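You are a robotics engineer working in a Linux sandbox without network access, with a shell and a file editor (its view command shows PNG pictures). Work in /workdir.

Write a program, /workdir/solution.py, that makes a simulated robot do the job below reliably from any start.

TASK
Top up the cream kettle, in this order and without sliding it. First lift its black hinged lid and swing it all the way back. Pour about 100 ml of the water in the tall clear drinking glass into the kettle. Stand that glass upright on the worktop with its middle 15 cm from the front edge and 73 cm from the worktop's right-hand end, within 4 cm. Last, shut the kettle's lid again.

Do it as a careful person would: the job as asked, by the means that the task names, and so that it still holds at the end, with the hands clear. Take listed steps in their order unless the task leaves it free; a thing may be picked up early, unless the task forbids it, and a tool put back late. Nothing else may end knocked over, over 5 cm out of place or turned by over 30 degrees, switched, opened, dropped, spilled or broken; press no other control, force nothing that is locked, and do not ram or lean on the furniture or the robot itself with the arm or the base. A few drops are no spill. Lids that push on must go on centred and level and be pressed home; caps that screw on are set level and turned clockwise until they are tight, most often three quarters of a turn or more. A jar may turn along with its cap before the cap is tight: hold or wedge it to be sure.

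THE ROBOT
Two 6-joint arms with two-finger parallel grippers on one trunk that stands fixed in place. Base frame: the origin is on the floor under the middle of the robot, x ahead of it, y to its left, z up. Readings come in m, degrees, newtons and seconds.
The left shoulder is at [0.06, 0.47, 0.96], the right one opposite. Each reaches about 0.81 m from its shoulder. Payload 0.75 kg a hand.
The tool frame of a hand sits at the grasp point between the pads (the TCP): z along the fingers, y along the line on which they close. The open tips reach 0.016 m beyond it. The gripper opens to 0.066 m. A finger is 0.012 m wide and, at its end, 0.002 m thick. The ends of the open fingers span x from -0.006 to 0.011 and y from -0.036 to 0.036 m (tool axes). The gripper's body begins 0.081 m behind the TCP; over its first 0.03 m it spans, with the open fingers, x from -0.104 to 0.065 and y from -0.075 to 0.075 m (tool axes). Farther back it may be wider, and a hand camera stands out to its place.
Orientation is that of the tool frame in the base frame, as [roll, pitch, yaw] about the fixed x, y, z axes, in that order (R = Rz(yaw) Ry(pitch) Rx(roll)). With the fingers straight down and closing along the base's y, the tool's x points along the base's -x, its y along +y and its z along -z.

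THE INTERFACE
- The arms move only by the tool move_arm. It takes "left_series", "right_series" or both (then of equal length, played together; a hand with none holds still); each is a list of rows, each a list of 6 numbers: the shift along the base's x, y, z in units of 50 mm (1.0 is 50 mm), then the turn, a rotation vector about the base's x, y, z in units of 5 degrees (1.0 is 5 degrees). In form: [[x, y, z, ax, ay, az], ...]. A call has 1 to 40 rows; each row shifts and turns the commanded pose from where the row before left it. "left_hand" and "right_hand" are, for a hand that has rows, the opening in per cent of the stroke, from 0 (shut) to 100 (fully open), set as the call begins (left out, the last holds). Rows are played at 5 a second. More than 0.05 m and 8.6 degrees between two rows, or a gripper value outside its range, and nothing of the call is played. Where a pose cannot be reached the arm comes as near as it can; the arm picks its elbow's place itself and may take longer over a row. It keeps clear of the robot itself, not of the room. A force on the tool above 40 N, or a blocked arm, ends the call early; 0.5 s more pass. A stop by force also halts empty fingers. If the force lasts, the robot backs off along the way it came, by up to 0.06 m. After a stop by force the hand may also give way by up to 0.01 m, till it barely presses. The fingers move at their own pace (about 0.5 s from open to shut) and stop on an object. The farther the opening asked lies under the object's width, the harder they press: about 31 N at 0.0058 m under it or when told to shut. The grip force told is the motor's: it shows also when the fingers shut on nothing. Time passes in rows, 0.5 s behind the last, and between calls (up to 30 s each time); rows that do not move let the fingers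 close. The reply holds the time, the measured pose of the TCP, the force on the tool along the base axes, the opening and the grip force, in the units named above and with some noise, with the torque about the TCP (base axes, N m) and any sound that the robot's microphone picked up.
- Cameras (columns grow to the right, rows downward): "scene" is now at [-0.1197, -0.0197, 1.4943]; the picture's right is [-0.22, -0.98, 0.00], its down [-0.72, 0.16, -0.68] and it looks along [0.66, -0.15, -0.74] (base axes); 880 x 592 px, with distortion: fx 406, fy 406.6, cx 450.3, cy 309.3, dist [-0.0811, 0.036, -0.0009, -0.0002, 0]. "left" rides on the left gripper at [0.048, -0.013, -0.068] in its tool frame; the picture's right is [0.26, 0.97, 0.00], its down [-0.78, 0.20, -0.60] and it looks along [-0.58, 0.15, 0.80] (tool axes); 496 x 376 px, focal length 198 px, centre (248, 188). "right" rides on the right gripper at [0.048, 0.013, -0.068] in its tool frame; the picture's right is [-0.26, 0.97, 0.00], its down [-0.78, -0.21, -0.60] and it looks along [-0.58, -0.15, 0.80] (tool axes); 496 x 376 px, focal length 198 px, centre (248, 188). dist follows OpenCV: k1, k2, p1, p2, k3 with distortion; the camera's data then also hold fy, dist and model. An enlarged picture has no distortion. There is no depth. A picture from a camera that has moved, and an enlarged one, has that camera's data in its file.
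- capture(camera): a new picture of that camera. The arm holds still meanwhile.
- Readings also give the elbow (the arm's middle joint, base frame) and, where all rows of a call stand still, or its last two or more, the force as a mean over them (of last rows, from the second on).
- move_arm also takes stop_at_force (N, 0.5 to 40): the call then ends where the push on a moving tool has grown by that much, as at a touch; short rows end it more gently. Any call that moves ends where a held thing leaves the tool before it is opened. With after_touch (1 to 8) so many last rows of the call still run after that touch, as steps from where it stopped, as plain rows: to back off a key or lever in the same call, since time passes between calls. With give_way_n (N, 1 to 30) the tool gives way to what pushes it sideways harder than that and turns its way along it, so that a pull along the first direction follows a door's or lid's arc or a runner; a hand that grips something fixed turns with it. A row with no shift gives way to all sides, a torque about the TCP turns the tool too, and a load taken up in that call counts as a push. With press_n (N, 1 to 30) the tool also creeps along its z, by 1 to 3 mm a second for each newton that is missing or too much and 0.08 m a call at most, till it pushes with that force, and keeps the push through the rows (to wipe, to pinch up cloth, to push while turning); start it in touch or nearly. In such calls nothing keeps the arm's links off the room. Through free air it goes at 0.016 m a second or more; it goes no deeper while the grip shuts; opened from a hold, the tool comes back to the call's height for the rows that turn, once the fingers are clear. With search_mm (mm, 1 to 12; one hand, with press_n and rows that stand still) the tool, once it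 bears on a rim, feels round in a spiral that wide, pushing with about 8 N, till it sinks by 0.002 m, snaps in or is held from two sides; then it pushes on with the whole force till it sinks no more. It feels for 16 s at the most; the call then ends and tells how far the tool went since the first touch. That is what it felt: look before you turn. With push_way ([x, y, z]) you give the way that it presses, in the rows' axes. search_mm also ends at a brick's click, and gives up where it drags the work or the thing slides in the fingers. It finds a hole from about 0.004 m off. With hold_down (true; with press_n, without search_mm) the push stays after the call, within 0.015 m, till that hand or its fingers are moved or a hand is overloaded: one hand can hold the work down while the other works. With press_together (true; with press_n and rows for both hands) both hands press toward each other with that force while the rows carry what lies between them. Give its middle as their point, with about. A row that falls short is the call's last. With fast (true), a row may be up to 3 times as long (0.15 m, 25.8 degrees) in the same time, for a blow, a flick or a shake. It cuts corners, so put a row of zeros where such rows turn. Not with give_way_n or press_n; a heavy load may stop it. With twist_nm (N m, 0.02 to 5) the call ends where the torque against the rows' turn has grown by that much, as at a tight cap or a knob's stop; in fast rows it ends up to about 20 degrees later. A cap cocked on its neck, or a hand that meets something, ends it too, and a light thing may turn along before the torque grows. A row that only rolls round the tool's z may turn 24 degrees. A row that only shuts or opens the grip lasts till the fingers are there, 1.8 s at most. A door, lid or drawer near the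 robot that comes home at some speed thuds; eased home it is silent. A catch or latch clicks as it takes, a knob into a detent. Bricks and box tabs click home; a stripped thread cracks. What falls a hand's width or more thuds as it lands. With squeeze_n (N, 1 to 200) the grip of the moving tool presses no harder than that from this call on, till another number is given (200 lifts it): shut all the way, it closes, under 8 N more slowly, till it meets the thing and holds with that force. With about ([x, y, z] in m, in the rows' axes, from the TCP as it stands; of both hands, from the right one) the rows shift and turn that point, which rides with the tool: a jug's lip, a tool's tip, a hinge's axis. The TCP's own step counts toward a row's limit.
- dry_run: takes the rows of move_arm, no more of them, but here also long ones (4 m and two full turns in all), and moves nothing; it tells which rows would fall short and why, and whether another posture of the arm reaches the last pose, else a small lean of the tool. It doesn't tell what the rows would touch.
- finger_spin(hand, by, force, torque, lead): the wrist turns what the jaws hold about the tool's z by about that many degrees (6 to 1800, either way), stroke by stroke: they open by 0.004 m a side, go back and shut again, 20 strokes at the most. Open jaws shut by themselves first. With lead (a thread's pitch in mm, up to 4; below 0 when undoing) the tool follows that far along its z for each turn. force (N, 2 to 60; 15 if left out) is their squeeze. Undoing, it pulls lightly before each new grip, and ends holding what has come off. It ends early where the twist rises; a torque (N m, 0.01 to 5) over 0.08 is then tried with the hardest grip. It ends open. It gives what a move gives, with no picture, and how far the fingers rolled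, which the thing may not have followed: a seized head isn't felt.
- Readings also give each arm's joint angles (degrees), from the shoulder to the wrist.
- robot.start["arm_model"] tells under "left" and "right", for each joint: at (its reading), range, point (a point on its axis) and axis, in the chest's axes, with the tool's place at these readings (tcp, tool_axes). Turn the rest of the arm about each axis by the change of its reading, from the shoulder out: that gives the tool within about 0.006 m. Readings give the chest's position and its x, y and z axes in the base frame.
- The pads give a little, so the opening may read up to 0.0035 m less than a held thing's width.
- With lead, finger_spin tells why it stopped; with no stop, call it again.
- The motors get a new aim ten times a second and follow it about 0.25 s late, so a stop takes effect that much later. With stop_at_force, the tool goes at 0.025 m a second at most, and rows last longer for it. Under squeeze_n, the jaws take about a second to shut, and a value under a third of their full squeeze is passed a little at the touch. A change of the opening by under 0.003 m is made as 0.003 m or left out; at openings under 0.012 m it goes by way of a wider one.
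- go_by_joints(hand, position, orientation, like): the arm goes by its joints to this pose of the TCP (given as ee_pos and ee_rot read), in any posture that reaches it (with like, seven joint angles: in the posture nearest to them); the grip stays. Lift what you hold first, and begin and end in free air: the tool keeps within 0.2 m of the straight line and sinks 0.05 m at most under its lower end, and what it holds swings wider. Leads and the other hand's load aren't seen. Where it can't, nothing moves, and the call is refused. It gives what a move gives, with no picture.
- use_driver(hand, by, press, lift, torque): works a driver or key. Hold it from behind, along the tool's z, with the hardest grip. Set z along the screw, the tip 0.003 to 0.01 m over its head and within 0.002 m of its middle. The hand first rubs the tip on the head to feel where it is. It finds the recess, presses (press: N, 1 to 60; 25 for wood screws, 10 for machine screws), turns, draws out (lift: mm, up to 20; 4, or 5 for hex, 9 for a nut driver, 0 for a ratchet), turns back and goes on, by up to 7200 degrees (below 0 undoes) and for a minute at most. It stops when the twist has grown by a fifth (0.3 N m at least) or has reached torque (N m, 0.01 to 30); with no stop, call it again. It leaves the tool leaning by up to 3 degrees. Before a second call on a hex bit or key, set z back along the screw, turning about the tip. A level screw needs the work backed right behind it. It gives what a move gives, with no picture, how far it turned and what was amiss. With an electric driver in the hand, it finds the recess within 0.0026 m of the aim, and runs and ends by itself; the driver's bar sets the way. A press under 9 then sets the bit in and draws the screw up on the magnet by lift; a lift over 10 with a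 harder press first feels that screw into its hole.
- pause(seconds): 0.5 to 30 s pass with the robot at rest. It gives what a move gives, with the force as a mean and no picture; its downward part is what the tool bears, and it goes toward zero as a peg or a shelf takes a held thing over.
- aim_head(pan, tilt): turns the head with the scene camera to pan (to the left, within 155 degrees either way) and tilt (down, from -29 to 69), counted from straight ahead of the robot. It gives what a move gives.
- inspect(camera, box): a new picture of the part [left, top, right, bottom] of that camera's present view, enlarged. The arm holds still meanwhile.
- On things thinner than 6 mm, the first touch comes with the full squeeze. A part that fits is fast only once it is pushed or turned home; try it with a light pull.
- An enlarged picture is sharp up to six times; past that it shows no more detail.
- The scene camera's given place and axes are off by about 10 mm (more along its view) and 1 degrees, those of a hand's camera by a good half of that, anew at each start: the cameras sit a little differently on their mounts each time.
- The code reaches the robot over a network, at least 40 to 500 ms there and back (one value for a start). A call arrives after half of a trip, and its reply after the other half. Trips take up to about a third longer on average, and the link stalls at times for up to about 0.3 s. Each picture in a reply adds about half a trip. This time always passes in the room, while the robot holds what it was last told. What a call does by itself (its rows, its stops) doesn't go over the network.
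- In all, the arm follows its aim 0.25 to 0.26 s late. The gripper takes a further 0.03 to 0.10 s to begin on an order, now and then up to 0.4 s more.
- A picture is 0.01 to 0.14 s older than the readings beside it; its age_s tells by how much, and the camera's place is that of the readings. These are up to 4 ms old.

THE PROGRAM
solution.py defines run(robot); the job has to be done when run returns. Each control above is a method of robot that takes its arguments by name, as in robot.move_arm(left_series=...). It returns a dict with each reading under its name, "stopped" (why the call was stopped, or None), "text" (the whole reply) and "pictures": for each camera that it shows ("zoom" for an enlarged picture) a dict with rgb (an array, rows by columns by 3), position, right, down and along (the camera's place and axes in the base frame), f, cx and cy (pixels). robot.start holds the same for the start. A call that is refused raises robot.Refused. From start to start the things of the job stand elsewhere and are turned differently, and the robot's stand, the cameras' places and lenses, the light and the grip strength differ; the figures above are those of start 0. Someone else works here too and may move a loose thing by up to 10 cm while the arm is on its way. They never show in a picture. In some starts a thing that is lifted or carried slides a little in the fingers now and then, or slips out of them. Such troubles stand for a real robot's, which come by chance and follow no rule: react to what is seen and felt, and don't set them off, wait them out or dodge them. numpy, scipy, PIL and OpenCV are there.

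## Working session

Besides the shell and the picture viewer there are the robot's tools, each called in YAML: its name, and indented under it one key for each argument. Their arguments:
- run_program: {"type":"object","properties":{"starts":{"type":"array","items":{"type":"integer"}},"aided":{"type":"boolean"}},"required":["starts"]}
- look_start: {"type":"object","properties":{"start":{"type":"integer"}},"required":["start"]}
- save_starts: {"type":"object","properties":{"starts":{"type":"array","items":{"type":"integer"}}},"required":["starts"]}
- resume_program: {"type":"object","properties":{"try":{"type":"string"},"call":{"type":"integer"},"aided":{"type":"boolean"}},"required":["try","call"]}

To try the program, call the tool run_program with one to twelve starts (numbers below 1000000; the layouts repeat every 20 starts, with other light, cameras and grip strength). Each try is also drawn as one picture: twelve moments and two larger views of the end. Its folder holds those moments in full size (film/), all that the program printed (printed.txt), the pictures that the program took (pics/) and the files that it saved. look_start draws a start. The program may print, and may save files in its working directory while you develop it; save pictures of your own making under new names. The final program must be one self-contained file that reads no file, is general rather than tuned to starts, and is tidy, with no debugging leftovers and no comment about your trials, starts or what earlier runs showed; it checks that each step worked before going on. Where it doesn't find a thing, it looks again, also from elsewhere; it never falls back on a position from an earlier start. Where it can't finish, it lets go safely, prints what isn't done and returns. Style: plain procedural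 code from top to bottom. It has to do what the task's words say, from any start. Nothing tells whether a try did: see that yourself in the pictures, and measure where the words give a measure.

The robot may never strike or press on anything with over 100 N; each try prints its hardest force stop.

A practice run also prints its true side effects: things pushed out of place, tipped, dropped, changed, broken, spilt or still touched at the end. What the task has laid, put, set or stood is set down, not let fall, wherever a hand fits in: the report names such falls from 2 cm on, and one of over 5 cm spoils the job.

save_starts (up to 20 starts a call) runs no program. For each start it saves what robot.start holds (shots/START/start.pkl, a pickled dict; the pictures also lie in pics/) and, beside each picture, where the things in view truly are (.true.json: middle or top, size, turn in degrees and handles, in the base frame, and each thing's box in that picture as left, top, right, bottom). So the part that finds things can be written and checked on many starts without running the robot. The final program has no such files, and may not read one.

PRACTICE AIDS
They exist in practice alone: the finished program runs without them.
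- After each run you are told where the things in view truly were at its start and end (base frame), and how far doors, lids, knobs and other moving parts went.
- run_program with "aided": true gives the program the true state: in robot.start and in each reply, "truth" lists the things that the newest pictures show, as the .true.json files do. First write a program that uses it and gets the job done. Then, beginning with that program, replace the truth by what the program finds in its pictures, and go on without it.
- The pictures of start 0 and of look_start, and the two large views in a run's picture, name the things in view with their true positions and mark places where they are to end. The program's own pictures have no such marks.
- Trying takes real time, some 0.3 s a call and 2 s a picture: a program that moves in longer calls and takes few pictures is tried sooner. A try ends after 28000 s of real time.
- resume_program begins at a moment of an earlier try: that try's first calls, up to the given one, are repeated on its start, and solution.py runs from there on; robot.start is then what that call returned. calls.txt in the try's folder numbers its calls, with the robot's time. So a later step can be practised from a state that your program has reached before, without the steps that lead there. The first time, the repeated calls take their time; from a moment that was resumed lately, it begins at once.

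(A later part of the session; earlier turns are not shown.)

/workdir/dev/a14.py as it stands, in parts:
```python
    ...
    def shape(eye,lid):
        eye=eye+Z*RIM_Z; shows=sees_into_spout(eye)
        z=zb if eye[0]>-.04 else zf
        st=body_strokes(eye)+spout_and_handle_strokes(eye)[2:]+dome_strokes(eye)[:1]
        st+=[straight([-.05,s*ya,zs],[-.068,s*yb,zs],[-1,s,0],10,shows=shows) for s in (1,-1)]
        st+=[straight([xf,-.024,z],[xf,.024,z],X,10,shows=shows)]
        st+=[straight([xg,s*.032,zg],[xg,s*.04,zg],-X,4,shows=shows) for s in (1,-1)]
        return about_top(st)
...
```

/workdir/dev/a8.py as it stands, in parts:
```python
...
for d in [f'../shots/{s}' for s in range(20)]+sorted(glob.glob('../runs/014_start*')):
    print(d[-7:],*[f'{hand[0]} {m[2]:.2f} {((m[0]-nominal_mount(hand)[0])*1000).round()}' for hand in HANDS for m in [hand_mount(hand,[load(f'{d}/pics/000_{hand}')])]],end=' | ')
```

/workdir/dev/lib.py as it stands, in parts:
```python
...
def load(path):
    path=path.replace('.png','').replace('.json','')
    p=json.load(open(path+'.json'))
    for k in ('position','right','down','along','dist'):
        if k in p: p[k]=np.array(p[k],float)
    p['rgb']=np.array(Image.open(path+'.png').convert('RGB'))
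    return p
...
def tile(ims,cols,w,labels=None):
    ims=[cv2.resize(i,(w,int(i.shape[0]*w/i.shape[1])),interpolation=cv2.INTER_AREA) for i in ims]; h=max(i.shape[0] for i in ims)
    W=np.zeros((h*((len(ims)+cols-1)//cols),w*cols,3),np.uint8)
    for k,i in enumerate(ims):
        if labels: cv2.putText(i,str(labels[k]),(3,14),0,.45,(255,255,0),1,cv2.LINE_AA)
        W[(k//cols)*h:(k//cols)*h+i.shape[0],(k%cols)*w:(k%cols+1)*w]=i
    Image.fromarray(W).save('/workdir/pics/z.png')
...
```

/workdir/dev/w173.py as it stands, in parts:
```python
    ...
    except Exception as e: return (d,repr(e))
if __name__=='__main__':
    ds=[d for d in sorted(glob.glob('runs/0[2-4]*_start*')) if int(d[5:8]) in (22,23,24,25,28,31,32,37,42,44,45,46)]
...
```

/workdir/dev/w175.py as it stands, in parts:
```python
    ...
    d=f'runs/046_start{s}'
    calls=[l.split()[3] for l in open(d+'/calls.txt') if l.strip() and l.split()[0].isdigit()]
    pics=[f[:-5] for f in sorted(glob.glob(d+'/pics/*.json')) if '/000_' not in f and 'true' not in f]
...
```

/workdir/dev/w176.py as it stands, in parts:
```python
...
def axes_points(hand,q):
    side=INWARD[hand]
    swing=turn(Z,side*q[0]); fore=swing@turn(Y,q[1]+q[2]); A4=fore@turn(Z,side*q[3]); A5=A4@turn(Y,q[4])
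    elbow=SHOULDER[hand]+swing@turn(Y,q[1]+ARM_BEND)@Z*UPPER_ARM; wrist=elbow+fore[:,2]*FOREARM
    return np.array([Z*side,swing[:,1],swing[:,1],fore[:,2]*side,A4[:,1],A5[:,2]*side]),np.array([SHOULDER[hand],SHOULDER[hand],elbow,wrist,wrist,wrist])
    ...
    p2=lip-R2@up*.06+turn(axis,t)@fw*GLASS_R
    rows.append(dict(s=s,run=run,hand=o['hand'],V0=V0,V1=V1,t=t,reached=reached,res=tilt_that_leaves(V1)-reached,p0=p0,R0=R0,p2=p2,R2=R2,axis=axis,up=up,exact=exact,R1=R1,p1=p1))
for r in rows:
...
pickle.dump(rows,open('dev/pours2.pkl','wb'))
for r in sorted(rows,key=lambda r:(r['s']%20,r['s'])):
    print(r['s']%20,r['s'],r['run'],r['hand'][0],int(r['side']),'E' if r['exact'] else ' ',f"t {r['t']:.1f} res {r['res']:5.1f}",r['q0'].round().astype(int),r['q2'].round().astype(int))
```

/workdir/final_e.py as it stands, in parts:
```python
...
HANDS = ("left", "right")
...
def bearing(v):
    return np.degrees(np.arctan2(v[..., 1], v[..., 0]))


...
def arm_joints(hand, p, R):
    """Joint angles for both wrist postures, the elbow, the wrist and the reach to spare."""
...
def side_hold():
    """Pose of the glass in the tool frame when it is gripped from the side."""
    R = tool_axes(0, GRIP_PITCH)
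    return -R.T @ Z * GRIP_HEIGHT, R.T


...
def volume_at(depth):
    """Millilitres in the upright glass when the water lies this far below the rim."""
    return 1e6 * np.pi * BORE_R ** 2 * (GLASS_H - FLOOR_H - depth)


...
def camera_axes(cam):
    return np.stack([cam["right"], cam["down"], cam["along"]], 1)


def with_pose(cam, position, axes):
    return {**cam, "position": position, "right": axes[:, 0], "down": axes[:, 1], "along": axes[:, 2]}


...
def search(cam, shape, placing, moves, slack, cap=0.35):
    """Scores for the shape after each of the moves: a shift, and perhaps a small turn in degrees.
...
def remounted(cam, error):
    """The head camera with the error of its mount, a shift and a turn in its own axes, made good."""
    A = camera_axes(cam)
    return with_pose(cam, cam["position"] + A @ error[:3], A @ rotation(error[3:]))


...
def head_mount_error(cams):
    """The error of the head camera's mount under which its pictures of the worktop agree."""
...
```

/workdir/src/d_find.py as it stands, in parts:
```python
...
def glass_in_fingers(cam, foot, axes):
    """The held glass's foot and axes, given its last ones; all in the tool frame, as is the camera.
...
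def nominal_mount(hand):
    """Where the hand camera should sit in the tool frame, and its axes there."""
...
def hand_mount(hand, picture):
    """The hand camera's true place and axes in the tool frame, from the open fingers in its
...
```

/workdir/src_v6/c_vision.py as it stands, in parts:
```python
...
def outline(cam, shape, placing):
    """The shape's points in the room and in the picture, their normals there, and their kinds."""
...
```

```bash
cd /workdir && grep -h "pour plan" runs/02[2-5]_start*/log.txt | head -5; for d in runs/02[2-5]_start* runs/032_start* runs/044_start*; do [ -f $d/log.txt ] || continue; echo "$(basename $d) $(awk '/pour plan/{f=1} f&&/ held /{print} f&&/ tilt /{exit}' $d/log.txt | sed 's/.*held [a-z]* //' | tr '\n' '|' | cut -c1-170)"; done
```

```text
[56] pour plan 14.889 [81.1507  0.6952  5.4374  0.0005  0.0042  0.0667  0.1039  0.047   0.1173]
[56] pour plan 13.896 [78.8819  1.     11.9282 -0.0013  0.0012  0.0704  0.1032  0.0371  0.1056]
[58] pour plan 13.964 [ 72.1058  -0.1166 -17.7676   0.0122   0.0017   0.0655   0.1236   0.       0.0746]
[91] pour plan 14.707 [-86.7323   0.2223  11.8946   0.018    0.       0.0589   0.0538   0.0664   0.0694]
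[63] pour plan 18.287 [75.6118 -0.7527 -7.801   0.0156  0.0012  0.0474  0.048   0.08    0.0561]
022_start88 [ 3.4376 -1.1735  6.4533] [-0.2991 -1.2039] 0.926|
022_start89 [ 4.0354 -0.8916  6.2205] [-0.8689 -0.9712] 0.846|
022_start90 [-2.0944 -4.9095 -3.0591] [-0.2326  1.5551] 0.857|
022_start91 [-1.9015  3.0373 -2.635 ] [0.5168 0.5289] 0.71|
022_start92 [ 9.1491 -1.1355 14.7721] [0.3386 0.0706] 0.391|[12.5991 -1.027  19.6504] [ 0.1901 -0.0104] 0.308|[ 3.3388 -0.5517  0.    ] [-0. -0.] 0.966|[ 2.2995 -0.5121  5.9256] [-0.
022_start93 [ -3.1936  -5.0966 -10.7804] [ 0.6094 -0.4656] 0.571|
022_start94 [-1.423  -1.2861 -2.6778] [0.2184 0.0822] 0.875|
022_start95 [-0.6273 -0.0925 -1.4346] [0.2123 0.1326] 0.66|
023_start100 0.025 [ 0.4205 -0.3714  0.4288] [ 0.5266 -0.1035] 0.889|
023_start101 0.025 [ 0.6012 -0.9196  0.893 ] [0.2721 0.8537] 0.75|
023_start102 0.025 [  1.8297 -25.1461  16.7048] [0.1668 0.2517] 0.395|0.06 [-10.7227 -17.4194  28.1656] [0.1668 0.2517] 0.395|0.025 [  2.7718 -25.3881  17.4349] [ 0.289  -0.2392] 0.33
023_start103 0.025 [3.3897 2.4388 6.6022] [-0.3383 -0.7201] 0.667|
023_start96 0.025 [ -3.331   -0.8559 -10.1827] [-0.795   0.6764] 0.674|
023_start97 0.025 [-1.6347 -1.878  -2.8331] [ 0.266  -1.0374] 0.938|
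023_start98 0.025 [-2.2498  1.1604 -3.2365] [ 0.3178 -0.752 ] 0.486|0.06 [ 0.6085  4.62   60.8785] [-0.5211  0.1462] 0.438|
023_start99 0.025 [-3.7822  1.1586 -5.8311] [-0.9531  0.3086] 0.783|
024_start102 0.025 2.0 [-3.374   0.9977 -6.0254] [0.2592 0.1534] 0.625|0.025 0.1 [-0.8505 20.4459  2.3264] [-0.0007 -0.0009] 0.2|0.06 0.1 [ 65.5652 -54.5399  30.7745] [-0.0021 -0.003 
024_start104 0.025 2.0 [-3.8149 -0.2877 -4.5907] [ 0.8028 -0.4109] 0.81|0.025 0.1 [ -8.1117 -10.4804 -10.6713] [-0.0004 -0.0001] 0.414|0.06 0.1 [22.1133 37.0015 12.8171] [-0.0006 -0.0
024_start105 0.025 2.0 [-1.4738  4.0729 -0.9041] [ 0.121  -0.2114] 0.833|0.025 2.0 [-0.0232 -0.1696 -0.0839] [-0.0212  0.2708] 0.833|0.025 0.1 [-1.7449 -0.4196 -0.    ] [ 0.0045 -0.00
024_start106 0.025 2.0 [ 5.896  -4.0642 10.9599] [1.2004 0.5426] 0.583|0.025 0.1 [-10.3884  18.3533 -21.8105] [-0.0007  0.0002] 0.24|0.06 0.1 [62.858  40.8912 36.7419] [0.0003 0.0018]
024_start107 0.025 2.0 [-1.9098 -2.2322 -3.1006] [-0.4738  0.2709] 0.786|0.025 0.1 [1.1156 2.8236 0.8777] [ 0.     -0.0001] 0.645|
024_start108 0.025 2.0 [3.4096 1.7813 3.9552] [-0.3192 -0.3569] 0.909|0.025 0.1 [-12.3134 -14.8493 -15.276 ] [-0.0004  0.0008] 0.258|0.06 0.1 [ 44.3048 -33.4552  36.5278] [-0.0009 -0.
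024_start109 0.025 2.0 [ 2.2404 -1.2652  2.8621] [-0.5293  0.2614] 0.905|0.025 2.0 [-0.3508 -0.2835 -0.313 ] [-0.0768 -0.3289] 1.0|0.025 0.1 [ 2.3674 -0.5969  0.    ] [-0.0038 -0.0013
024_start99 0.025 2.0 [-4.5309  1.5232 -6.7559] [-0.7838 -0.1706] 0.723|0.025 0.1 [  7.2686 -20.6819   9.8282] [ 0.0008 -0.0004] 0.552|
025_start110 0.025 [ 0.8913 -0.9256  2.4426] [ 0.3006 -0.0067] 0.9|
025_start111 0.025 [-2.82    2.2634 -5.7276] [0.4078 0.0757] 0.765|
025_start112 0.025 [ 0.0297  2.7416 -1.7382] [0.1839 0.6041] 0.641|
025_start113 0.025 [-0.81   -1.4316 -1.9701] [0.2499 0.2056] 0.729|0.025 [0.5307 0.3466 0.8069] [0.6173 0.6503] 0.625|0.025 [ 1.7516 -1.1724  0.    ] [ 0.0035 -0.0025] 0.99|0.025 [-2.
025_start114 0.025 [-0.8237 -7.8505  2.0147] [0.8268 1.0082] 0.741|
025_start115 0.025 [-0.8472 -1.2393 -1.6171] [ 0.0528 -0.0288] 0.771|
025_start116 0.025 [ -3.9594  -2.1412 -12.1386] [-0.4422  0.7426] 0.646|
025_start117 left the tool; the commanded pose is now the measured one|left the tool; the commanded pose is now the measured one|0.025 [-0.2876  0.1561 -0.    ] [-0.0054 -0.0047] 0.92
032_start133 0.025 [-2.214  -3.5676 -7.1387] [ 0.3857 -0.1024] 0.562|
032_start135 0.025 [-0.8241  0.2185 -1.9289] [0.4017 0.6875] 0.773|
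044_start109 0.025 [ 4.3144 -3.7883  5.8802] [-0.045  0.136] 0.156|0.06 [ 8.3034 39.6106 19.9577] [-0.206  -0.2055] 0.333|
044_start139 0.025 [1.8573 5.3991 5.6909] [-1.2136 -1.1676] 0.708|
044_start320 0.025 [ 0.1864 -0.3268  0.4787] [ 0.5127 -0.7021] 0.607|
044_start323 0.025 [2.7749 2.1913 4.7919] [ 1.6691 -0.4103] 0.864|
044_start83 0.025 [2.5608 4.2892 3.8752] [ 0.9163 -0.7233] 0.8|
044_start88 0.025 [ -6.8035  15.2398 -12.9416] [-0.0517 -0.2086] 0.323|0.06 [ -1.0799  -5.3846 -75.6638] [0.01   0.1527] 0.344|
```

```bash
cd /workdir && python3 - <<'E'
s=open('dev/w176.py').read()
s=s.replace("m=re.search(r'pour plan 0 \\[(.*)\\]',log)","m=(list(re.finditer(r'pour plan [-\\d.]+ \\[(.*)\\]',log.split(' reached ')[0])) or [None])[-1]")
s=s.replace("    rows.append(dict(","""    lean=None
    if log:
        part=log.split(' reached ')[0].rsplit('pour plan',1)[1].split('kettle check')[0]
        lean=np.zeros(3)
        for m in re.finditer(r'held \\w+ [\\d. ]*\\[[^\\]]*\\] \\[([^\\]]*)\\] ([\\d.]+)',part):
            if float(m.group(2))>.55: lean[:2]+=np.array(m.group(1).split(),float); break
        lean=lean@axis
    rows.append(dict(lean=lean,""")
s=s[:s.index("for r in sorted(rows")]
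open('dev/w176.py','w').write(s)
E
python3 dev/w176.py; cat > dev/w177.py <<'E'
exec(open('/workdir/dev/lib.py').read())
rows=pickle.load(open('dev/pours2.pkl','rb'))
L=[r for r in rows if r['lean'] is not None]
a=np.array([(r['lean'],r['res']) for r in L]); print(len(L),a.mean(0),a.std(0),np.corrcoef(a.T)[0,1],np.polyfit(a[:,0],a[:,1],1))
print('sd with',a[:,1].std(),'without',(a[:,1]+a[:,0]).std(),(a[:,1]+a[:,0]).mean())
for r in sorted(L,key=lambda r:r['lean']): print(r['s'],r['run'],r['hand'][0],int(r['side']),round(r['lean'],2),round(r['res'],2),round(r['res']+r['lean'],2))
E
python3 dev/w177.py
```

```text
36 [-0.1095 -0.818 ] [0.5864 0.7931] 0.06645377312195425 [ 0.0899 -0.8081]
sd with 0.7930936070844625 without 1.0172000474734677 -0.9275035414340862
88 22 r 1 -1.22 -1.3 -2.52
90 22 r -1 -1.13 -0.77 -1.89
96 23 l 1 -1.04 -1.43 -2.48
89 22 r 1 -0.96 -1.22 -2.18
116 25 l 1 -0.82 -1.89 -2.72
105 24 l 1 -0.81 -1.45 -2.26
135 32 r -1 -0.77 0.49 -0.28
320 44 r 1 -0.73 -0.31 -1.04
112 25 r -1 -0.62 -0.15 -0.77
104 24 r 1 -0.43 -0.19 -0.62
91 22 l 1 -0.38 -0.27 -0.65
108 24 r 1 -0.33 -0.29 -0.61
95 22 r -1 -0.24 -0.29 -0.53
107 24 r -1 -0.23 -0.81 -1.04
94 22 r -1 -0.21 -0.83 -1.04
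139 44 l 1 -0.1 -1.46 -1.57
323 44 r -1 -0.07 -1.24 -1.3
100 23 r 1 -0.06 -0.42 -0.49
110 25 r -1 -0.05 -0.72 -0.77
92 22 r -1 -0.05 -0.29 -0.34
115 25 r -1 -0.02 -0.87 -0.89
98 23 r 1 0.0 -0.86 -0.86
117 25 r -1 0.0 -0.65 -0.65
109 44 r 1 0.0 -1.02 -1.02
88 44 r 1 0.0 -1.62 -1.62
111 25 l 1 0.16 -1.43 -1.27
102 24 r 1 0.23 -1.79 -1.56
97 23 r -1 0.24 -1.1 -0.85
133 32 l 1 0.34 1.01 1.35
83 44 r -1 0.44 -2.17 -1.73
106 24 r 1 0.61 -2.27 -1.65
103 23 r -1 0.75 -1.37 -0.63
93 22 l 1 0.76 1.01 1.77
101 23 l -1 0.89 -1.48 -0.59
113 25 l 1 0.95 0.62 1.57
114 25 r 1 0.98 -0.62 0.36
```

```bash
cd /workdir && cat > dev/w178.py <<'E'
exec(open('/workdir/dev/lib.py').read())
exec(open('/workdir/dev/w176.py').read().split("rows=[]")[0].split("D=pickle.load(open('dev/pours.pkl','rb'))")[1])
rows=pickle.load(open('dev/pours2.pkl','rb'))
# skews for inexact runs from exact ones of the same layout/hand/side
def skew(r): return (bearing(r['axis']*r['side'])-bearing(r['R1'][:,2])+180)%360-180
def bend(hand,p,R,load,up):
    q=arm_joints(hand,p,R)[0][1]; ax,pt=axes_points(hand,q)
    masses=[(0.6,p+R@[-.015,0,-.12])]+([(load,p-R@up*.03)] if load else [])
    arm=[(0.5,(pt[1]+pt[2])/2),(0.3,pt[2]),(0.5,(pt[2]+pt[3])/2),(0.3,pt[3])]
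    tau=np.zeros(6)
    for j in range(6):
        ms=masses+(arm if j<=1 else arm[2:] if j==2 else [])
        tau[j]=sum(np.cross(c-pt[j],-9.81*m*Z)@ax[j] for m,c in ms)
    return ax,tau
F=[];y=[];keep=[]
for r in rows:
    if not r['exact']:
        continue
    ax0,t0=bend(r['hand'],r['p0'],r['R0'],0,r['up']); ax2,t2=bend(r['hand'],r['p2'],r['R2'],.25+r['V1']/1000,r['up'])
    C=r['R2']@r['R0'].T
    a2=ax2@r['axis']; a0=ax0@C.T@r['axis']
    F.append(np.r_[1,r['t']-80,(a2*t2-a0*t0)[1:],(a2*np.tanh(t2/.05)-a0*np.tanh(t0/.05))[1:],a2-a0]); y.append(r['res']); keep.append(r)
F=np.array(F);y=np.array(y);print(F.shape,y.std())
names=['1','t']+[f'c{j}' for j in range(2,7)]+[f'b{j}' for j in range(2,7)]+[f'o{j}' for j in range(1,7)]
print('feature sd',dict(zip(names,F.std(0).round(2))))
print('rms offset sens',np.sqrt((F[:,12:]**2).mean(0)))
import itertools
def loo(cols):
    A=F[:,cols]; H=A@np.linalg.pinv(A); e=(y-H@y)/(1-np.diag(H)); return e.std(),np.linalg.lstsq(A,y,rcond=None)[0]
for n in (0,1,2,3):
    R=sorted((loo([0,*c])[0],c) for c in itertools.combinations(range(1,18),n))[:5]
    for e,c in R: print(n,round(e,3),[names[i] for i in c],loo([0,*c])[1].round(2))
E
python3 dev/w178.py
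```

```text
(60, 18) 0.9750326396201267
feature sd {'1': np.float64(0.0), 't': np.float64(2.08), 'c2': np.float64(2.34), 'c3': np.float64(1.35), 'c4': np.float64(0.29), 'c5': np.float64(0.11), 'c6': np.float64(0.01), 'b2': np.float64(0.43), 'b3': np.float64(0.43), 'b4': np.float64(0.75), 'b5': np.float64(0.31), 'b6': np.float64(0.08), 'o1': np.float64(0.01), 'o2': np.float64(0.43), 'o3': np.float64(0.43), 'o4': np.float64(0.37), 'o5': np.float64(0.23), 'o6': np.float64(0.0)}
rms offset sens [0.0108 0.539  0.539  0.3959 0.3057 0.0001]
0 0.992 [] [-0.8]
1 0.825 ['c6'] [ 6.36 46.26]
1 0.929 ['t'] [-0.68  0.18]
1 0.966 ['c5'] [-0.98 -2.39]
1 0.978 ['b5'] [-1.   -0.73]
1 0.98 ['b2'] [-0.99  0.56]
2 0.799 ['c6', 'b6'] [ 4.89 61.11 -4.21]
2 0.801 ['c6', 'o5'] [ 8.78 60.31  1.23]
2 0.81 ['c6', 'b4'] [ 8.51 58.55  0.33]
2 0.82 ['c4', 'c6'] [ 7.34  0.56 50.76]
2 0.825 ['c3', 'c6'] [ 7.28 -0.1  51.41]
3 0.743 ['c6', 'b6', 'o5'] [ 7.82 84.97 -5.45  1.7 ]
3 0.778 ['c6', 'b2', 'b6'] [ 6.62 77.78 -0.62 -5.37]
3 0.778 ['c6', 'b3', 'b6'] [ 6.62 77.78 -0.62 -5.37]
3 0.778 ['c6', 'b6', 'o2'] [ 6.62 77.78 -5.37 -0.62]
3 0.778 ['c6', 'b6', 'o3'] [ 6.62 77.78 -5.37 -0.62]
```

```bash
cd /workdir && cat > dev/w179.py <<'E'
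exec(open('/workdir/dev/lib.py').read())
D={o['d']:o for o in pickle.load(open('dev/pours.pkl','rb'))}
ims=[];lab=[]
for d in ['runs/046_start350','runs/046_start352','runs/046_start343']:
    o=D[d]
    pics=[f[:-5] for f in sorted(glob.glob(d+'/pics/*.json')) if '/000_' not in f and 'true' not in f]
    kind=[p.rsplit('_',1)[1] for p in pics]
    err=head_mount_error([load(p) for p in pics[:3]])
    rounds=[k for k in range(len(pics)-3) if kind[k:k+4]==['scene','zoom','scene','zoom']]
    for k,l in ((rounds[0],o['L0'][0]),(rounds[-1],o['L1'][-1])):
        z=remounted(load(pics[k+3]),err)
        im=np.clip(255*(z['rgb']/255)**0.7,0,255).astype(np.uint8)
        P,uv,n,shows,line=outline(z,glass_shape,l[0])
        for a in uv[::4]: cv2.circle(im,tuple(np.round(a*16).astype(int)),20,(255,0,0),-1,cv2.LINE_AA,4)
        h,w=im.shape[:2]
        ims.append(im[int(h*.08):int(h*.92),int(w*.25):int(w*.75)].copy()); lab.append(f"{d[-3:]} {volume_at(l[0][6]):.0f}")
tile(ims,6,320,lab)
E
python3 dev/w179.py; sed -n 1,200p src/c_vision.py
```

```text
# ---------------------------------------------------------------- fitting outlines to pictures
# A shape is a function of the eye's place in the shape's own frame and of one free measure.
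# It returns strokes: points, directions along the outline, directions toward the brighter side,
# which points show, and whether the stroke is a thin dark line instead of an edge.
# A placing is [x, y, z, yaw, lean about x, lean about y, free measure].

def project(cam, P):
    d = np.asarray(P, float) - cam["position"]
    depth = np.maximum(d @ cam["along"], 1e-3)
    x, y = d @ cam["right"] / depth, d @ cam["down"] / depth
    if cam.get("dist") is not None:
        k1, k2, p1, p2, k3 = cam["dist"]
        r2 = np.minimum(x * x + y * y, 2.5)
        s = 1 + k1 * r2 + k2 * r2 ** 2 + k3 * r2 ** 3
        x, y = x * s + 2 * p1 * x * y + p2 * (r2 + 2 * x * x), y * s + p1 * (r2 + 2 * y * y) + 2 * p2 * x * y
    return np.stack([cam["cx"] + cam["f"] * x, cam["cy"] + cam.get("fy", cam["f"]) * y], -1)


def camera_axes(cam):
    return np.stack([cam["right"], cam["down"], cam["along"]], 1)


def with_pose(cam, position, axes):
    return {**cam, "position": position, "right": axes[:, 0], "down": axes[:, 1], "along": axes[:, 2]}


def pixels_per_metre(cam, P):
    return cam["f"] / max(np.median((P - cam["position"]) @ cam["along"]), 0.02)


def shades(cam, blur, channels=(0, 1, 2)):
    """Log brightness, smoothed, with the masked parts blanked."""
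    kept, key = cam.setdefault("shades", {}), (round(blur, 1), *channels)
    if key not in kept:
        image = np.log(cam["rgb"][..., channels].astype(np.float32).mean(2) + 20)
        kept[key] = cv2.GaussianBlur(image, (0, 0), key[0])
        if "mask" in cam:
            kept[key][cam["mask"]] = np.nan
    return kept[key]


def sample(image, uv):
    rows = np.clip(uv, -9, 9999).reshape(-1, uv.shape[-2], 2).astype(np.float32)
    return np.concatenate([cv2.remap(image, rows[k:k + 30000], None, cv2.INTER_LINEAR, borderValue=np.nan)
                           for k in range(0, len(rows), 30000)]).reshape(uv.shape[:-1])


def axes_of(placing):
    return rotation([placing[4], placing[5], 0]) @ turn(Z, placing[3])


def outline(cam, shape, placing):
    """The shape's points in the room and in the picture, their normals there, and their kinds."""
    R = axes_of(placing)
    strokes = shape((cam["position"] - placing[:3]) @ R, placing[6])
    P, T, N = (np.concatenate([np.broadcast_to(s[k], s[0].shape) for s in strokes]) @ R.T for k in range(3))
    shows, line = (np.concatenate([np.broadcast_to(s[k], len(s[0])) for s in strokes]) for k in (3, 4))
    P = P + placing[:3]
    uv = project(cam, P)
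    normal = unit(project(cam, P + 1e-3 * unit(T)) - uv)[:, ::-1] * [-1, 1]
    normal *= np.sign(((project(cam, P + 1e-3 * unit(N)) - uv) * normal).sum(1))[:, None]
    return P, uv, normal, shows, line


def contrast(cam, uv, normal, line, slack, scale):
    """How strongly the picture shows the wanted edge or dark line at the pixels uv[..., point, 2]."""
    found = np.zeros(uv.shape[:-1], np.float32)
    if not line.all():
        image, at, step = shades(cam, max(0.7, slack / 2)), uv[..., ~line, :], normal[~line] * max(1.0, slack)
        found[..., ~line] = sample(image, at + step) - sample(image, at - step)
    if line.any():
        image, at = shades(cam, max(0.6, 0.0005 * scale), [2]), uv[..., line, :]
        step = normal[line] * max(1.8, 0.0025 * scale)
        found[..., line] = np.minimum(sample(image, at + step), sample(image, at - step)) - sample(image, at)
    return found


def search(cam, shape, placing, moves, slack, cap=0.35):
    """Scores for the shape after each of the moves: a shift, and perhaps a small turn in degrees.
    Each point that should show counts for or against it. slack is how far off a point may be, cap the
    contrast that counts in full."""
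    P, _, normal, shows, line = outline(cam, shape, placing)
    scale = pixels_per_metre(cam, P)
    if not shows.any():
        return np.zeros(len(moves))
    P, normal, line = P[shows], normal[shows], line[shows]
    scores = []
    for part in np.array_split(moves, len(moves) // 8000 + 1):
        there = P if part.shape[1] == 3 else placing[:3] + (P - placing[:3]) @ flip(rotation(part[:, 3:]))
        found = contrast(cam, project(cam, there + part[:, None, :3]), normal, line, slack * scale, scale) / cap
        scores.append((np.clip(np.nan_to_num(found), np.where(line, 0, -1), 1) - 0.4).sum(1))
    return np.concatenate(scores)


def fit(cam, shape, first, expected, spread, reaches):
    """Draws the shape onto the picture's edges, starting from the placing first and held to the
    expected one within the spread. Returns the placing and, for each point that should show,
    whether the picture bears it out (NaN where it is hidden or out of the picture)."""
    x, spread = np.array(first, float), np.asarray(spread, float)
    for reach in reaches:
        P, uv, normal, shows, line = outline(cam, shape, x)
        scale = pixels_per_metre(cam, P)
        step = max(0.4, reach * scale / 20)
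        offsets = np.arange(-20, 21) * step
        found = contrast(cam, uv + offsets[:, None, None] * normal, normal, line, 2 * step, scale)
        shows = shows & np.isfinite(found[20])
        found = np.nan_to_num(found)
        peak = np.clip((found * np.exp(-0.5 * (offsets[:, None] / (16 * step)) ** 2)).argmax(0), 1, 39)
        a, b, c = (found[peak + k, np.arange(len(uv))] for k in (-1, 0, 1))
        shift = offsets[peak] + step * np.clip(0.5 * (a - c) / np.minimum(a - 2 * b + c, -1e-6), -1, 1)
        target = uv + normal * shift[:, None]
        trust = np.clip(b / 0.25, 0, 1) * (b > 0.04) * shows
        slack = max(reach * scale / 4, 0.6)

        def misses(placing):
            return ((outline(cam, shape, placing)[1] - target) * normal).sum(1)

        for _ in range(3):
            miss = misses(x)
            slope = np.stack([(misses(x + 0.01 * d) - miss) * 100 for d in np.diag(spread)], 1)
            weight = trust / (2 * slack * (1 + (miss / slack) ** 2)) ** 2
            x -= spread * np.linalg.solve(slope.T @ (slope * weight[:, None]) + np.eye(len(x)),
                                          slope.T @ (weight * miss) + (x - expected) / spread)
    return x, np.where(shows, (np.abs(misses(x)) < max(0.001 * scale, 1)) & (trust > 0.25), np.nan)


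def share(borne_out):
    """The part of the points in view that the picture bears out; too few in view count as missing."""
    return np.nansum(borne_out) / max(np.isfinite(borne_out).sum(), min(0.4 * len(borne_out), 50))


def support(borne_out):
    """By how much the points that the picture bears out outweigh those that it does not."""
    return np.nansum(borne_out - 0.4)


def shifted(placing, move):
    move = np.r_[move, 0, 0, 0]
    return placing + np.r_[move[:3], move[5], move[3:5], 0]


# ---------------------------------------------------------------- shapes

def arc(radius, z, degrees):
    """Points of a level circle, the directions along it and the directions outward."""
    a = np.radians(degrees)
    out = np.stack([np.cos(a), np.sin(a), 0 * a], 1)
    return out * np.reshape(radius, (-1, 1)) + np.reshape(z, (-1, 1)) * Z, np.cross(Z, out), out


def straight(a, b, brighter, count, first=0.05, last=0.95, shows=True):
    a, b = np.array(a), np.array(b)
    return a + (b - a) * np.linspace(first, last, count)[:, None], b - a, np.array(brighter, float), shows, False


def glass_shape(eye, depth):
    """The rim, about the origin, and the water's surface this far below it."""
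    angles = np.arange(0, 360, 7.5)
    return [(*arc(RIM_R, 0, angles), True, True), (*arc(BORE_R, -depth, angles), True, False)]


def rim_shape(eye, _):
    return glass_shape(eye, 0)[:1]


def water_shape(eye, depth):
    return glass_shape(eye, depth)[1:]


def finger_shape(eye, _):
    """The open fingers' edges, about the place that the hand camera should have on its mount."""
    strokes = []
    for s in ([1, 1, 1], [1, -1, 1]):
        top, low = np.array([0.0093, 0.0347, 0.016]) * s, np.array([-0.0006, 0.0333, 0.016]) * s
        strokes += [straight(top, np.multiply([0.0234, 0.061, -0.05], s), X, 16, 0.04, 0.4),
                    straight(low, np.multiply([-0.0231, 0.0393, -0.05], s), np.multiply([-1, -1, 0], s), 16, 0.04, 0.7),
                    straight(top - Y * s * 0.0012, low, np.multiply([0, -1, 1], s), 6, 0.2, 0.8)]
    return [(stroke[0] - [0.0475, 0, -0.0678], *stroke[1:]) for stroke in strokes]


def sight_is_free(P, eye, distance_to):
    way = P[:, None] + np.linspace(0.012, 0.2, 32)[:, None] * unit(eye - P)[:, None]
    return distance_to(way).min(1) > 0


def body_strokes(eye):
    """The cream body's two sides, and the black ring at its foot."""
    toward, away = bearing(eye), np.hypot(eye[0], eye[1])
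    z = np.linspace(0.04, 0.165, 14)
    lean = (0.0819 - 0.112 * eye[2]) / away
    strokes = []
    for s in (1, -1):
        P, _, out = arc(0.0819 - 0.112 * z, z, toward + s * np.degrees(np.arccos(np.clip(lean, -1, 1))) + 0 * z)
        strokes.append((P, Z - 0.112 * out, -out, lean < 0.9, False))
    front, low_enough = np.linspace(-60, 60, 21), eye[2] - 0.01 < 1.6 * (away - 0.07)
    return strokes + [(*arc(0.0785, 0.0145, toward + front)[:2], Z, np.cos(np.radians(front)) > lean + 0.1, False),
                      (*arc(0.0779, 0, toward + front), low_enough, False)]
```

View /workdir/pics/z.png

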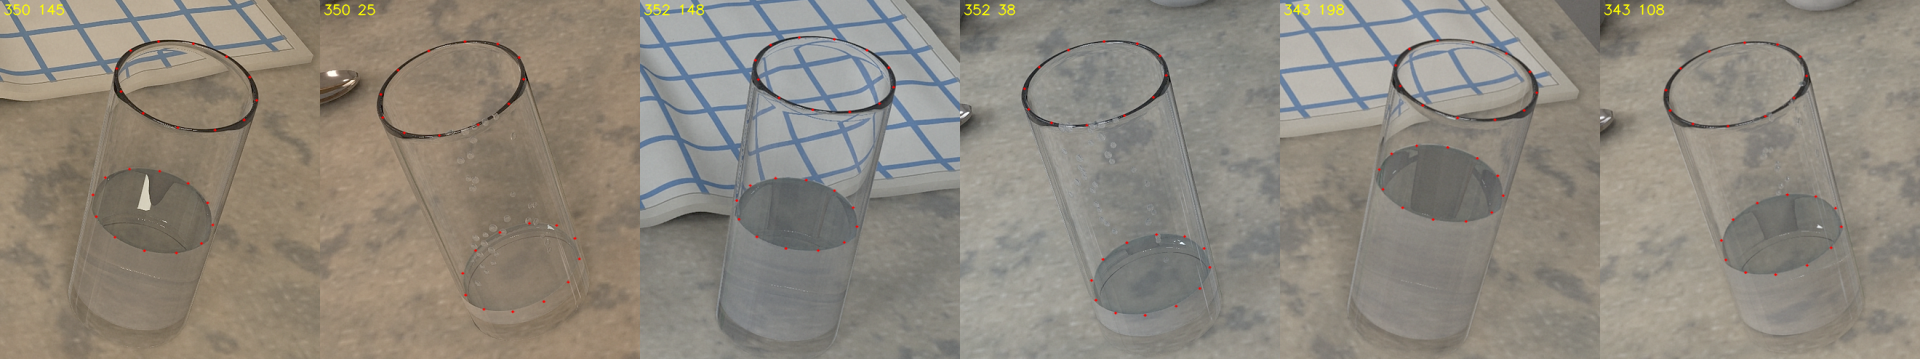

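```bash
cd /workdir && sed -n 156,202p src/d_find.py; grep -n "def side_hold" -A8 src/*.py; cat > dev/w180.py <<'E'
exec(open('/workdir/dev/lib.py').read())
from multiprocessing import Pool
D={o['d']:o for o in pickle.load(open('dev/pours.pkl','rb'))}
rows=[r for r in pickle.load(open('dev/pours2.pkl','rb')) if r['run']>=44]
def one(r):
    d=f"runs/{r['run']:03d}_start{r['s']}"; hand=r['hand']
    calls=[l.split()[3] for l in open(d+'/calls.txt') if l.strip() and l.split()[0].isdigit()]
    pics=[f[:-5] for f in sorted(glob.glob(d+'/pics/*.json')) if '/000_' not in f and 'true' not in f]
    idx=[i for i,c in enumerate(calls) if c in('capture','inspect')]
    kind=[p.rsplit('_',1)[1] for p in pics]
    pause=calls.index('pause')
    first=min(k for k in range(len(pics)) if kind[k]=='zoom')
    mounts=[hand_mount(hand,load(f'{d}/pics/000_{hand}'))]+[hand_mount(hand,load(pics[k])) for k in range(first) if kind[k]==hand]
    mount=max(mounts,key=lambda m:m[2])
    rounds=[k for k in range(len(pics)-3) if kind[k:k+4]==['scene','zoom','scene','zoom'] and idx[k]<pause]
    hands=[k for k in range(rounds[-1]+4,len(pics)) if kind[k] in HANDS and idx[k]<pause]
    seen=side_hold()
    for k in hands[3:]:
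        cam=with_pose(load(pics[k]),*mount[:2]); seen=glass_in_fingers(cam,*seen)
    cam.pop('shades',None)
    place,axes=nominal_mount(hand); R=camera_axes(load(pics[hands[-1]]))@axes.T
    up=with_pose(load(pics[hands[-2]]),*mount[:2])
    Rup=camera_axes(load(pics[hands[-2]]))@axes.T
    grip=with_pose(load(pics[hands[3]]),*mount[:2])
    return dict(r,cam=cam,seen=seen,Rbrim=R,upcam=up,Rup=Rup,gripcam=grip,lag=D[d]['lag'])
if __name__=='__main__':
    with Pool(2) as P: out=P.map(one,rows)
    pickle.dump(out,open('dev/brims.pkl','wb'))
    for o in out: print(o['s'],((o['seen'][0]-side_hold()[0])*1000).round(1),o['cam']['f'],o['cam']['position'].round(4))
E
time OMP_NUM_THREADS=1 python3 dev/w180.py
```

```text
    return max(fits, key=lambda f: rings_shown(f[1]))


def rim_evidence(cam, middles, axes):
    """How well a picture from close by bears out the rim's dark band at each of these middles and
    axes. A stretch that is out of the picture or lies against a dark ground does not count."""
    ring, along, _ = arc(RIM_R, 0, np.arange(0, 360, 7.5))
    P = middles[:, None] + ring @ flip(axes)
    across, image = unit(np.cross(along @ flip(axes), P - cam["position"])), shades(cam, 0.7)
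    a, b, c, d = (sample(image, project(cam, P + w * across)) for w in (-0.0017, -0.0003, 0.0003, 0.0017))
    band, ground = np.minimum(b, c), np.minimum(a, d)
    light = (np.maximum(ground, band) - np.percentile(image, 10) - 0.15) / 0.4
    return np.nansum(np.clip((ground - band) / 0.2, 0, 1) - 0.45 * np.clip(light, 0, 1), -1)


def glass_in_fingers(cam, foot, axes):
    """The held glass's foot and axes, given its last ones; all in the tool frame, as is the camera.
    It can slide and swing in the plane of the pads. Seen edge-on, the rim looks like any dark line,
    so only an open ring can show that the glass has moved."""
    upright = side_hold()[1]

    def placed(states):
        return states[:, :3] @ upright.T, upright @ rotation(states[:, 3:])

    def scores(states, opening):
        middles, turned = placed(states)
        is_open = ((cam["position"] - middles) * turned[..., 2]).sum(1) > opening
        off_pads = (middles - turned[..., 2] * states[:, 2:3]) @ upright[:, :2] / [0.007, 0.001]
        unlikely = (off_pads ** 2).sum(1) + ((states[:, 3:5] / [1.5, 6]) ** 2).sum(1)
        return rim_evidence(cam, middles, turned) * is_open - unlikely / 2

    def refined(state, opening):
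        for size in (1.3, 1, 0.6, 0.3):
            near = state + np.vstack([[0] * 6, DICE.normal(size=(400, 6))]) * [0.001, 0.0007, 0.001, 1, 1.5, 0] * size
            state = near[scores(near, opening).argmax()]
        return scores(state[None], opening)[0], state

    last = np.r_[(foot + axes[:, 2] * GLASS_H) @ upright, swing_between(Z, axes[:, 2] @ upright)]
    states = grid(np.arange(-0.024, 0.022, 0.0015), [0], np.arange(0, 0.067, 0.0015), [0], np.arange(-15, 16, 3), [0])
    best = np.argsort(-scores(states, 0.015))[:8]
    score, state = max((refined(state, 0.015) for state in states[best]), key=lambda found: found[0])
    dbg('rim', score, (state * [1e3, 1e3, 1e3, 1, 1, 1]).round()[:5], 'stay', refined(last, -np.inf)[0])
    if score < max(7.5, refined(last, -np.inf)[0] + 4):
        return foot, axes
    (middle,), (axes,) = placed(state[None])
    return middle - axes[:, 2] * GLASS_H, axes

src/b_plan.py:95:def side_hold():
src/b_plan.py-96-    """Pose of the glass in the tool frame when it is gripped from the side."""
src/b_plan.py-97-    R = tool_axes(0, GRIP_PITCH)
src/b_plan.py-98-    return -R.T @ Z * GRIP_HEIGHT, R.T
src/b_plan.py-99-
src/b_plan.py-100-
src/b_plan.py-101-def carrying(hold, foot, axes):
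src/b_plan.py-102-    """The tool pose that puts the held glass's foot and axes here."""
src/b_plan.py-103-    R = axes @ hold[1].T
    rim 4.28 [  1.  -1.  63.   1. -10.] stay 10.39
    rim 4.51 [ 1. -1. 61.  0. -8.] stay 11.21
    rim 10.48 [-3. -2. 59.  2. -5.] stay 4.57
    rim 9.89 [-3.  1. 58. -0. -6.] stay 9.98
    rim 5.67 [-0.  1. 61. -1.  1.] stay 5.41
    rim 11.98 [ 0.  2. 60. -1. -1.] stay 11.92
    rim 13.4 [-1.  1. 60. -0.  1.] stay 12.56
    rim 12.44 [ 1.  2. 59. -1. -1.] stay 10.66
    rim 11.84 [ 0. -0. 60.  1. -1.] stay 11.52
    rim 14.47 [-1.  1. 59. -0. -0.] stay 14.18
    rim 15.88 [-1. -0. 59. -0. -1.] stay 15.36
    rim 17.41 [-1.  1. 59. -1. -1.] stay 17.27
    rim 17.08 [-0.  1. 59.  0. -2.] stay 16.89
    rim 14.1 [-1.  0. 57.  0. -4.] stay 12.47
    rim 13.39 [-1.  1. 57.  0. -4.] stay 13.25
    rim 9.56 [-1.  1. 58. -1. -7.] stay 8.13
    rim 14.66 [-2.  1. 57. -0. -4.] stay 14.27
    rim 3.23 [-1. -0. 56.  0. -3.] stay 3.25
    rim -0.0 [ 0.  0. 56.  0.  0.] stay -0.0
    rim -0.0 [ 0.  0. 60.  0.  0.] stay -0.0
    rim -0.0 [ 0.  0. 51.  0.  0.] stay -0.0
    rim -0.0 [ 0.  0. 54.  0.  0.] stay -0.0
    rim -0.0 [ 0.  0. 57.  0.  0.] stay -0.0
    rim -0.0 [ 0.  0. 51.  0.  0.] stay 0.76
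    rim 9.96 [ 5.  1. 58. -1.  0.] stay 12.41
    rim 12.14 [ 4.  1. 58. -2. -0.] stay 12.6
    rim 13.02 [ 3.  1. 59. -1. -1.] stay 12.92
    rim 11.38 [ 3.  1. 58. -0. -0.] stay 12.86
    rim 13.1 [ 3.  1. 59. -1. -1.] stay 12.18
    rim 2.29 [ 1.  0. 42. -0. 12.] stay 9.89
    rim -0.0 [ 0.  0. 60.  0.  0.] stay 7.05
    rim -0.0 [ 0.  0. 60.  0.  0.] stay 7.84
    rim -0.0 [ 0.  0. 60.  0.  0.] stay 6.75
    rim 9.1 [ 1. -0. 59.  1. -3.] stay 11.17
    rim 10.56 [-0.  0. 59.  0. -4.] stay 11.71
    rim 7.88 [-0. -1. 60.  0. -7.] stay 7.8
    rim 9.13 [-1.  0. 59.  0. -4.] stay 9.92
    rim 9.38 [ 0. -1. 59.  1. -4.] stay 8.92
    rim -0.0 [ 0.  0. 57.  0.  0.] stay 3.41
    rim -0.0 [ 0.  0. 51.  0.  0.] stay 4.13
    rim -0.0 [ 0.  0. 57.  0.  0.] stay 4.89
    rim -0.0 [ 0.  0. 60.  0.  0.] stay 5.28
    rim -0.0 [ 0.  0. 51.  0.  0.] stay 2.54
    rim 6.7 [-0. -1. 61. -0. -2.] stay 15.16
    rim 14.13 [-6.  0. 58. -1. -3.] stay 12.89
    rim 10.19 [-5. -0. 59.  0. -7.] stay 0.0
    rim 10.18 [-7. -1. 58.  1. -3.] stay 10.49
    rim 15.15 [-10.   1.  57.  -2.  -5.] stay 6.57
    rim 3.38 [-7. -0. 58.  0. -8.] stay 7.43
    rim 3.53 [-3. -1. 58.  1. -5.] stay 9.66
    rim 0.75 [ 8.  0. 60. -1. -6.] stay 9.11
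    rim -0.0 [ 0.  0. 60.  0.  0.] stay 10.18
    rim -0.0 [ 0.  0. 57.  0.  0.] stay 8.11
    rim -0.0 [ 0.  0. 56.  0.  0.] stay 5.87
    rim 12.62 [ 8.  0. 65. -0. -1.] stay -6.78
    rim 14.58 [ 7.  0. 64. -0. -1.] stay 14.6
    rim 8.52 [ 3.  1. 66.  0. -0.] stay 6.38
    rim 15.17 [ 7.  0. 64. -0. -1.] stay 14.53
    rim 15.26 [ 7. -0. 64.  0. -1.] stay 14.15
    rim -0.0 [ 0.  0. 57.  0.  0.] stay -0.01
    rim -0.0 [ 0.  0. 54.  0.  0.] stay 0.53
    rim -0.0 [ 0.  0. 57.  0.  0.] stay 0.76
    rim 3.7 [11. -0. 43.  0. -2.] stay 2.22
    rim -0.0 [ 0.  0. 56.  0.  0.] stay 2.1
    rim 7.41 [ 1.  1. 60. -1. -2.] stay 11.15
    rim 9.82 [ 1.  1. 60. -1. -3.] stay 9.82
    rim 8.94 [ 2.  2. 60. -1. -2.] stay 10.61
    rim 6.37 [ 3.  2. 59. -2. -1.] stay 11.51
    rim 8.6 [ 1. -1. 61.  1. -4.] stay 9.3
109 [ 2.6 -3.4  9.5] 197.8 [ 0.0467  0.011  -0.0732]
139 [0. 0. 0.] 197.8 [ 0.0546 -0.0093 -0.0734]
320 [0. 0. 0.] 197.8 [ 0.0562  0.0153 -0.0737]
323 [ 0.3 -0.3  8.7] 197.8 [ 0.0506  0.0102 -0.0637]
83 [0. 0. 0.] 197.8 [ 0.0537  0.0189 -0.078 ]
88 [0. 0. 0.] 197.8 [ 0.0498  0.0142 -0.0756]
330 [0. 0. 0.] 197.8 [ 0.0407  0.016  -0.0613]
331 [0. 0. 0.] 197.8 [ 0.0431 -0.0189 -0.0618]
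332 [0. 0. 0.] 197.8 [ 0.0405  0.0123 -0.0627]
333 [1.3 1.1 6.8] 197.8 [ 0.0524 -0.0209 -0.0686]
334 [0. 0. 0.] 197.8 [ 0.0498  0.0159 -0.0651]
335 [0. 0. 0.] 197.8 [ 0.0523  0.0128 -0.0641]
336 [0. 0. 0.] 197.8 [ 0.0482 -0.0112 -0.0653]
337 [0. 0. 0.] 197.8 [ 0.0498  0.0164 -0.0732]
338 [0. 0. 0.] 197.8 [ 0.0425  0.0063 -0.0667]
339 [0. 0. 0.] 197.8 [ 0.0516 -0.0144 -0.0708]
340 [0. 0. 0.] 197.8 [ 0.0466  0.0091 -0.0632]
341 [-0.6  4.3  4.7] 197.8 [ 0.0511 -0.0164 -0.0759]
342 [0. 0. 0.] 197.8 [ 0.05    0.0202 -0.0661]
343 [7.9 0.8 8.1] 197.8 [ 0.0568  0.0199 -0.079 ]
344 [0. 0. 0.] 197.8 [ 0.0402  0.0107 -0.0553]
345 [0. 0. 0.] 197.8 [ 0.0492 -0.0106 -0.0745]
346 [0. 0. 0.] 197.8 [ 0.0478  0.0145 -0.0624]
347 [0. 0. 0.] 197.8 [ 0.0571  0.0101 -0.0668]
348 [1.2 0.6 8. ] 197.8 [ 0.0509  0.0072 -0.0738]
349 [0. 0. 0.] 197.8 [ 0.0427  0.014  -0.0645]
350 [-0.3 -2.6  4.8] 197.8 [ 0.0483  0.0087 -0.0783]
351 [0. 0. 0.] 197.8 [ 0.0448 -0.0145 -0.071 ]
352 [0. 0. 0.] 197.8 [ 0.0449  0.0062 -0.0624]
353 [0. 0. 0.] 197.8 [ 0.0513 -0.0133 -0.0724]
real	0m27.722s
user	0m45.431s
sys	0m5.659s
```

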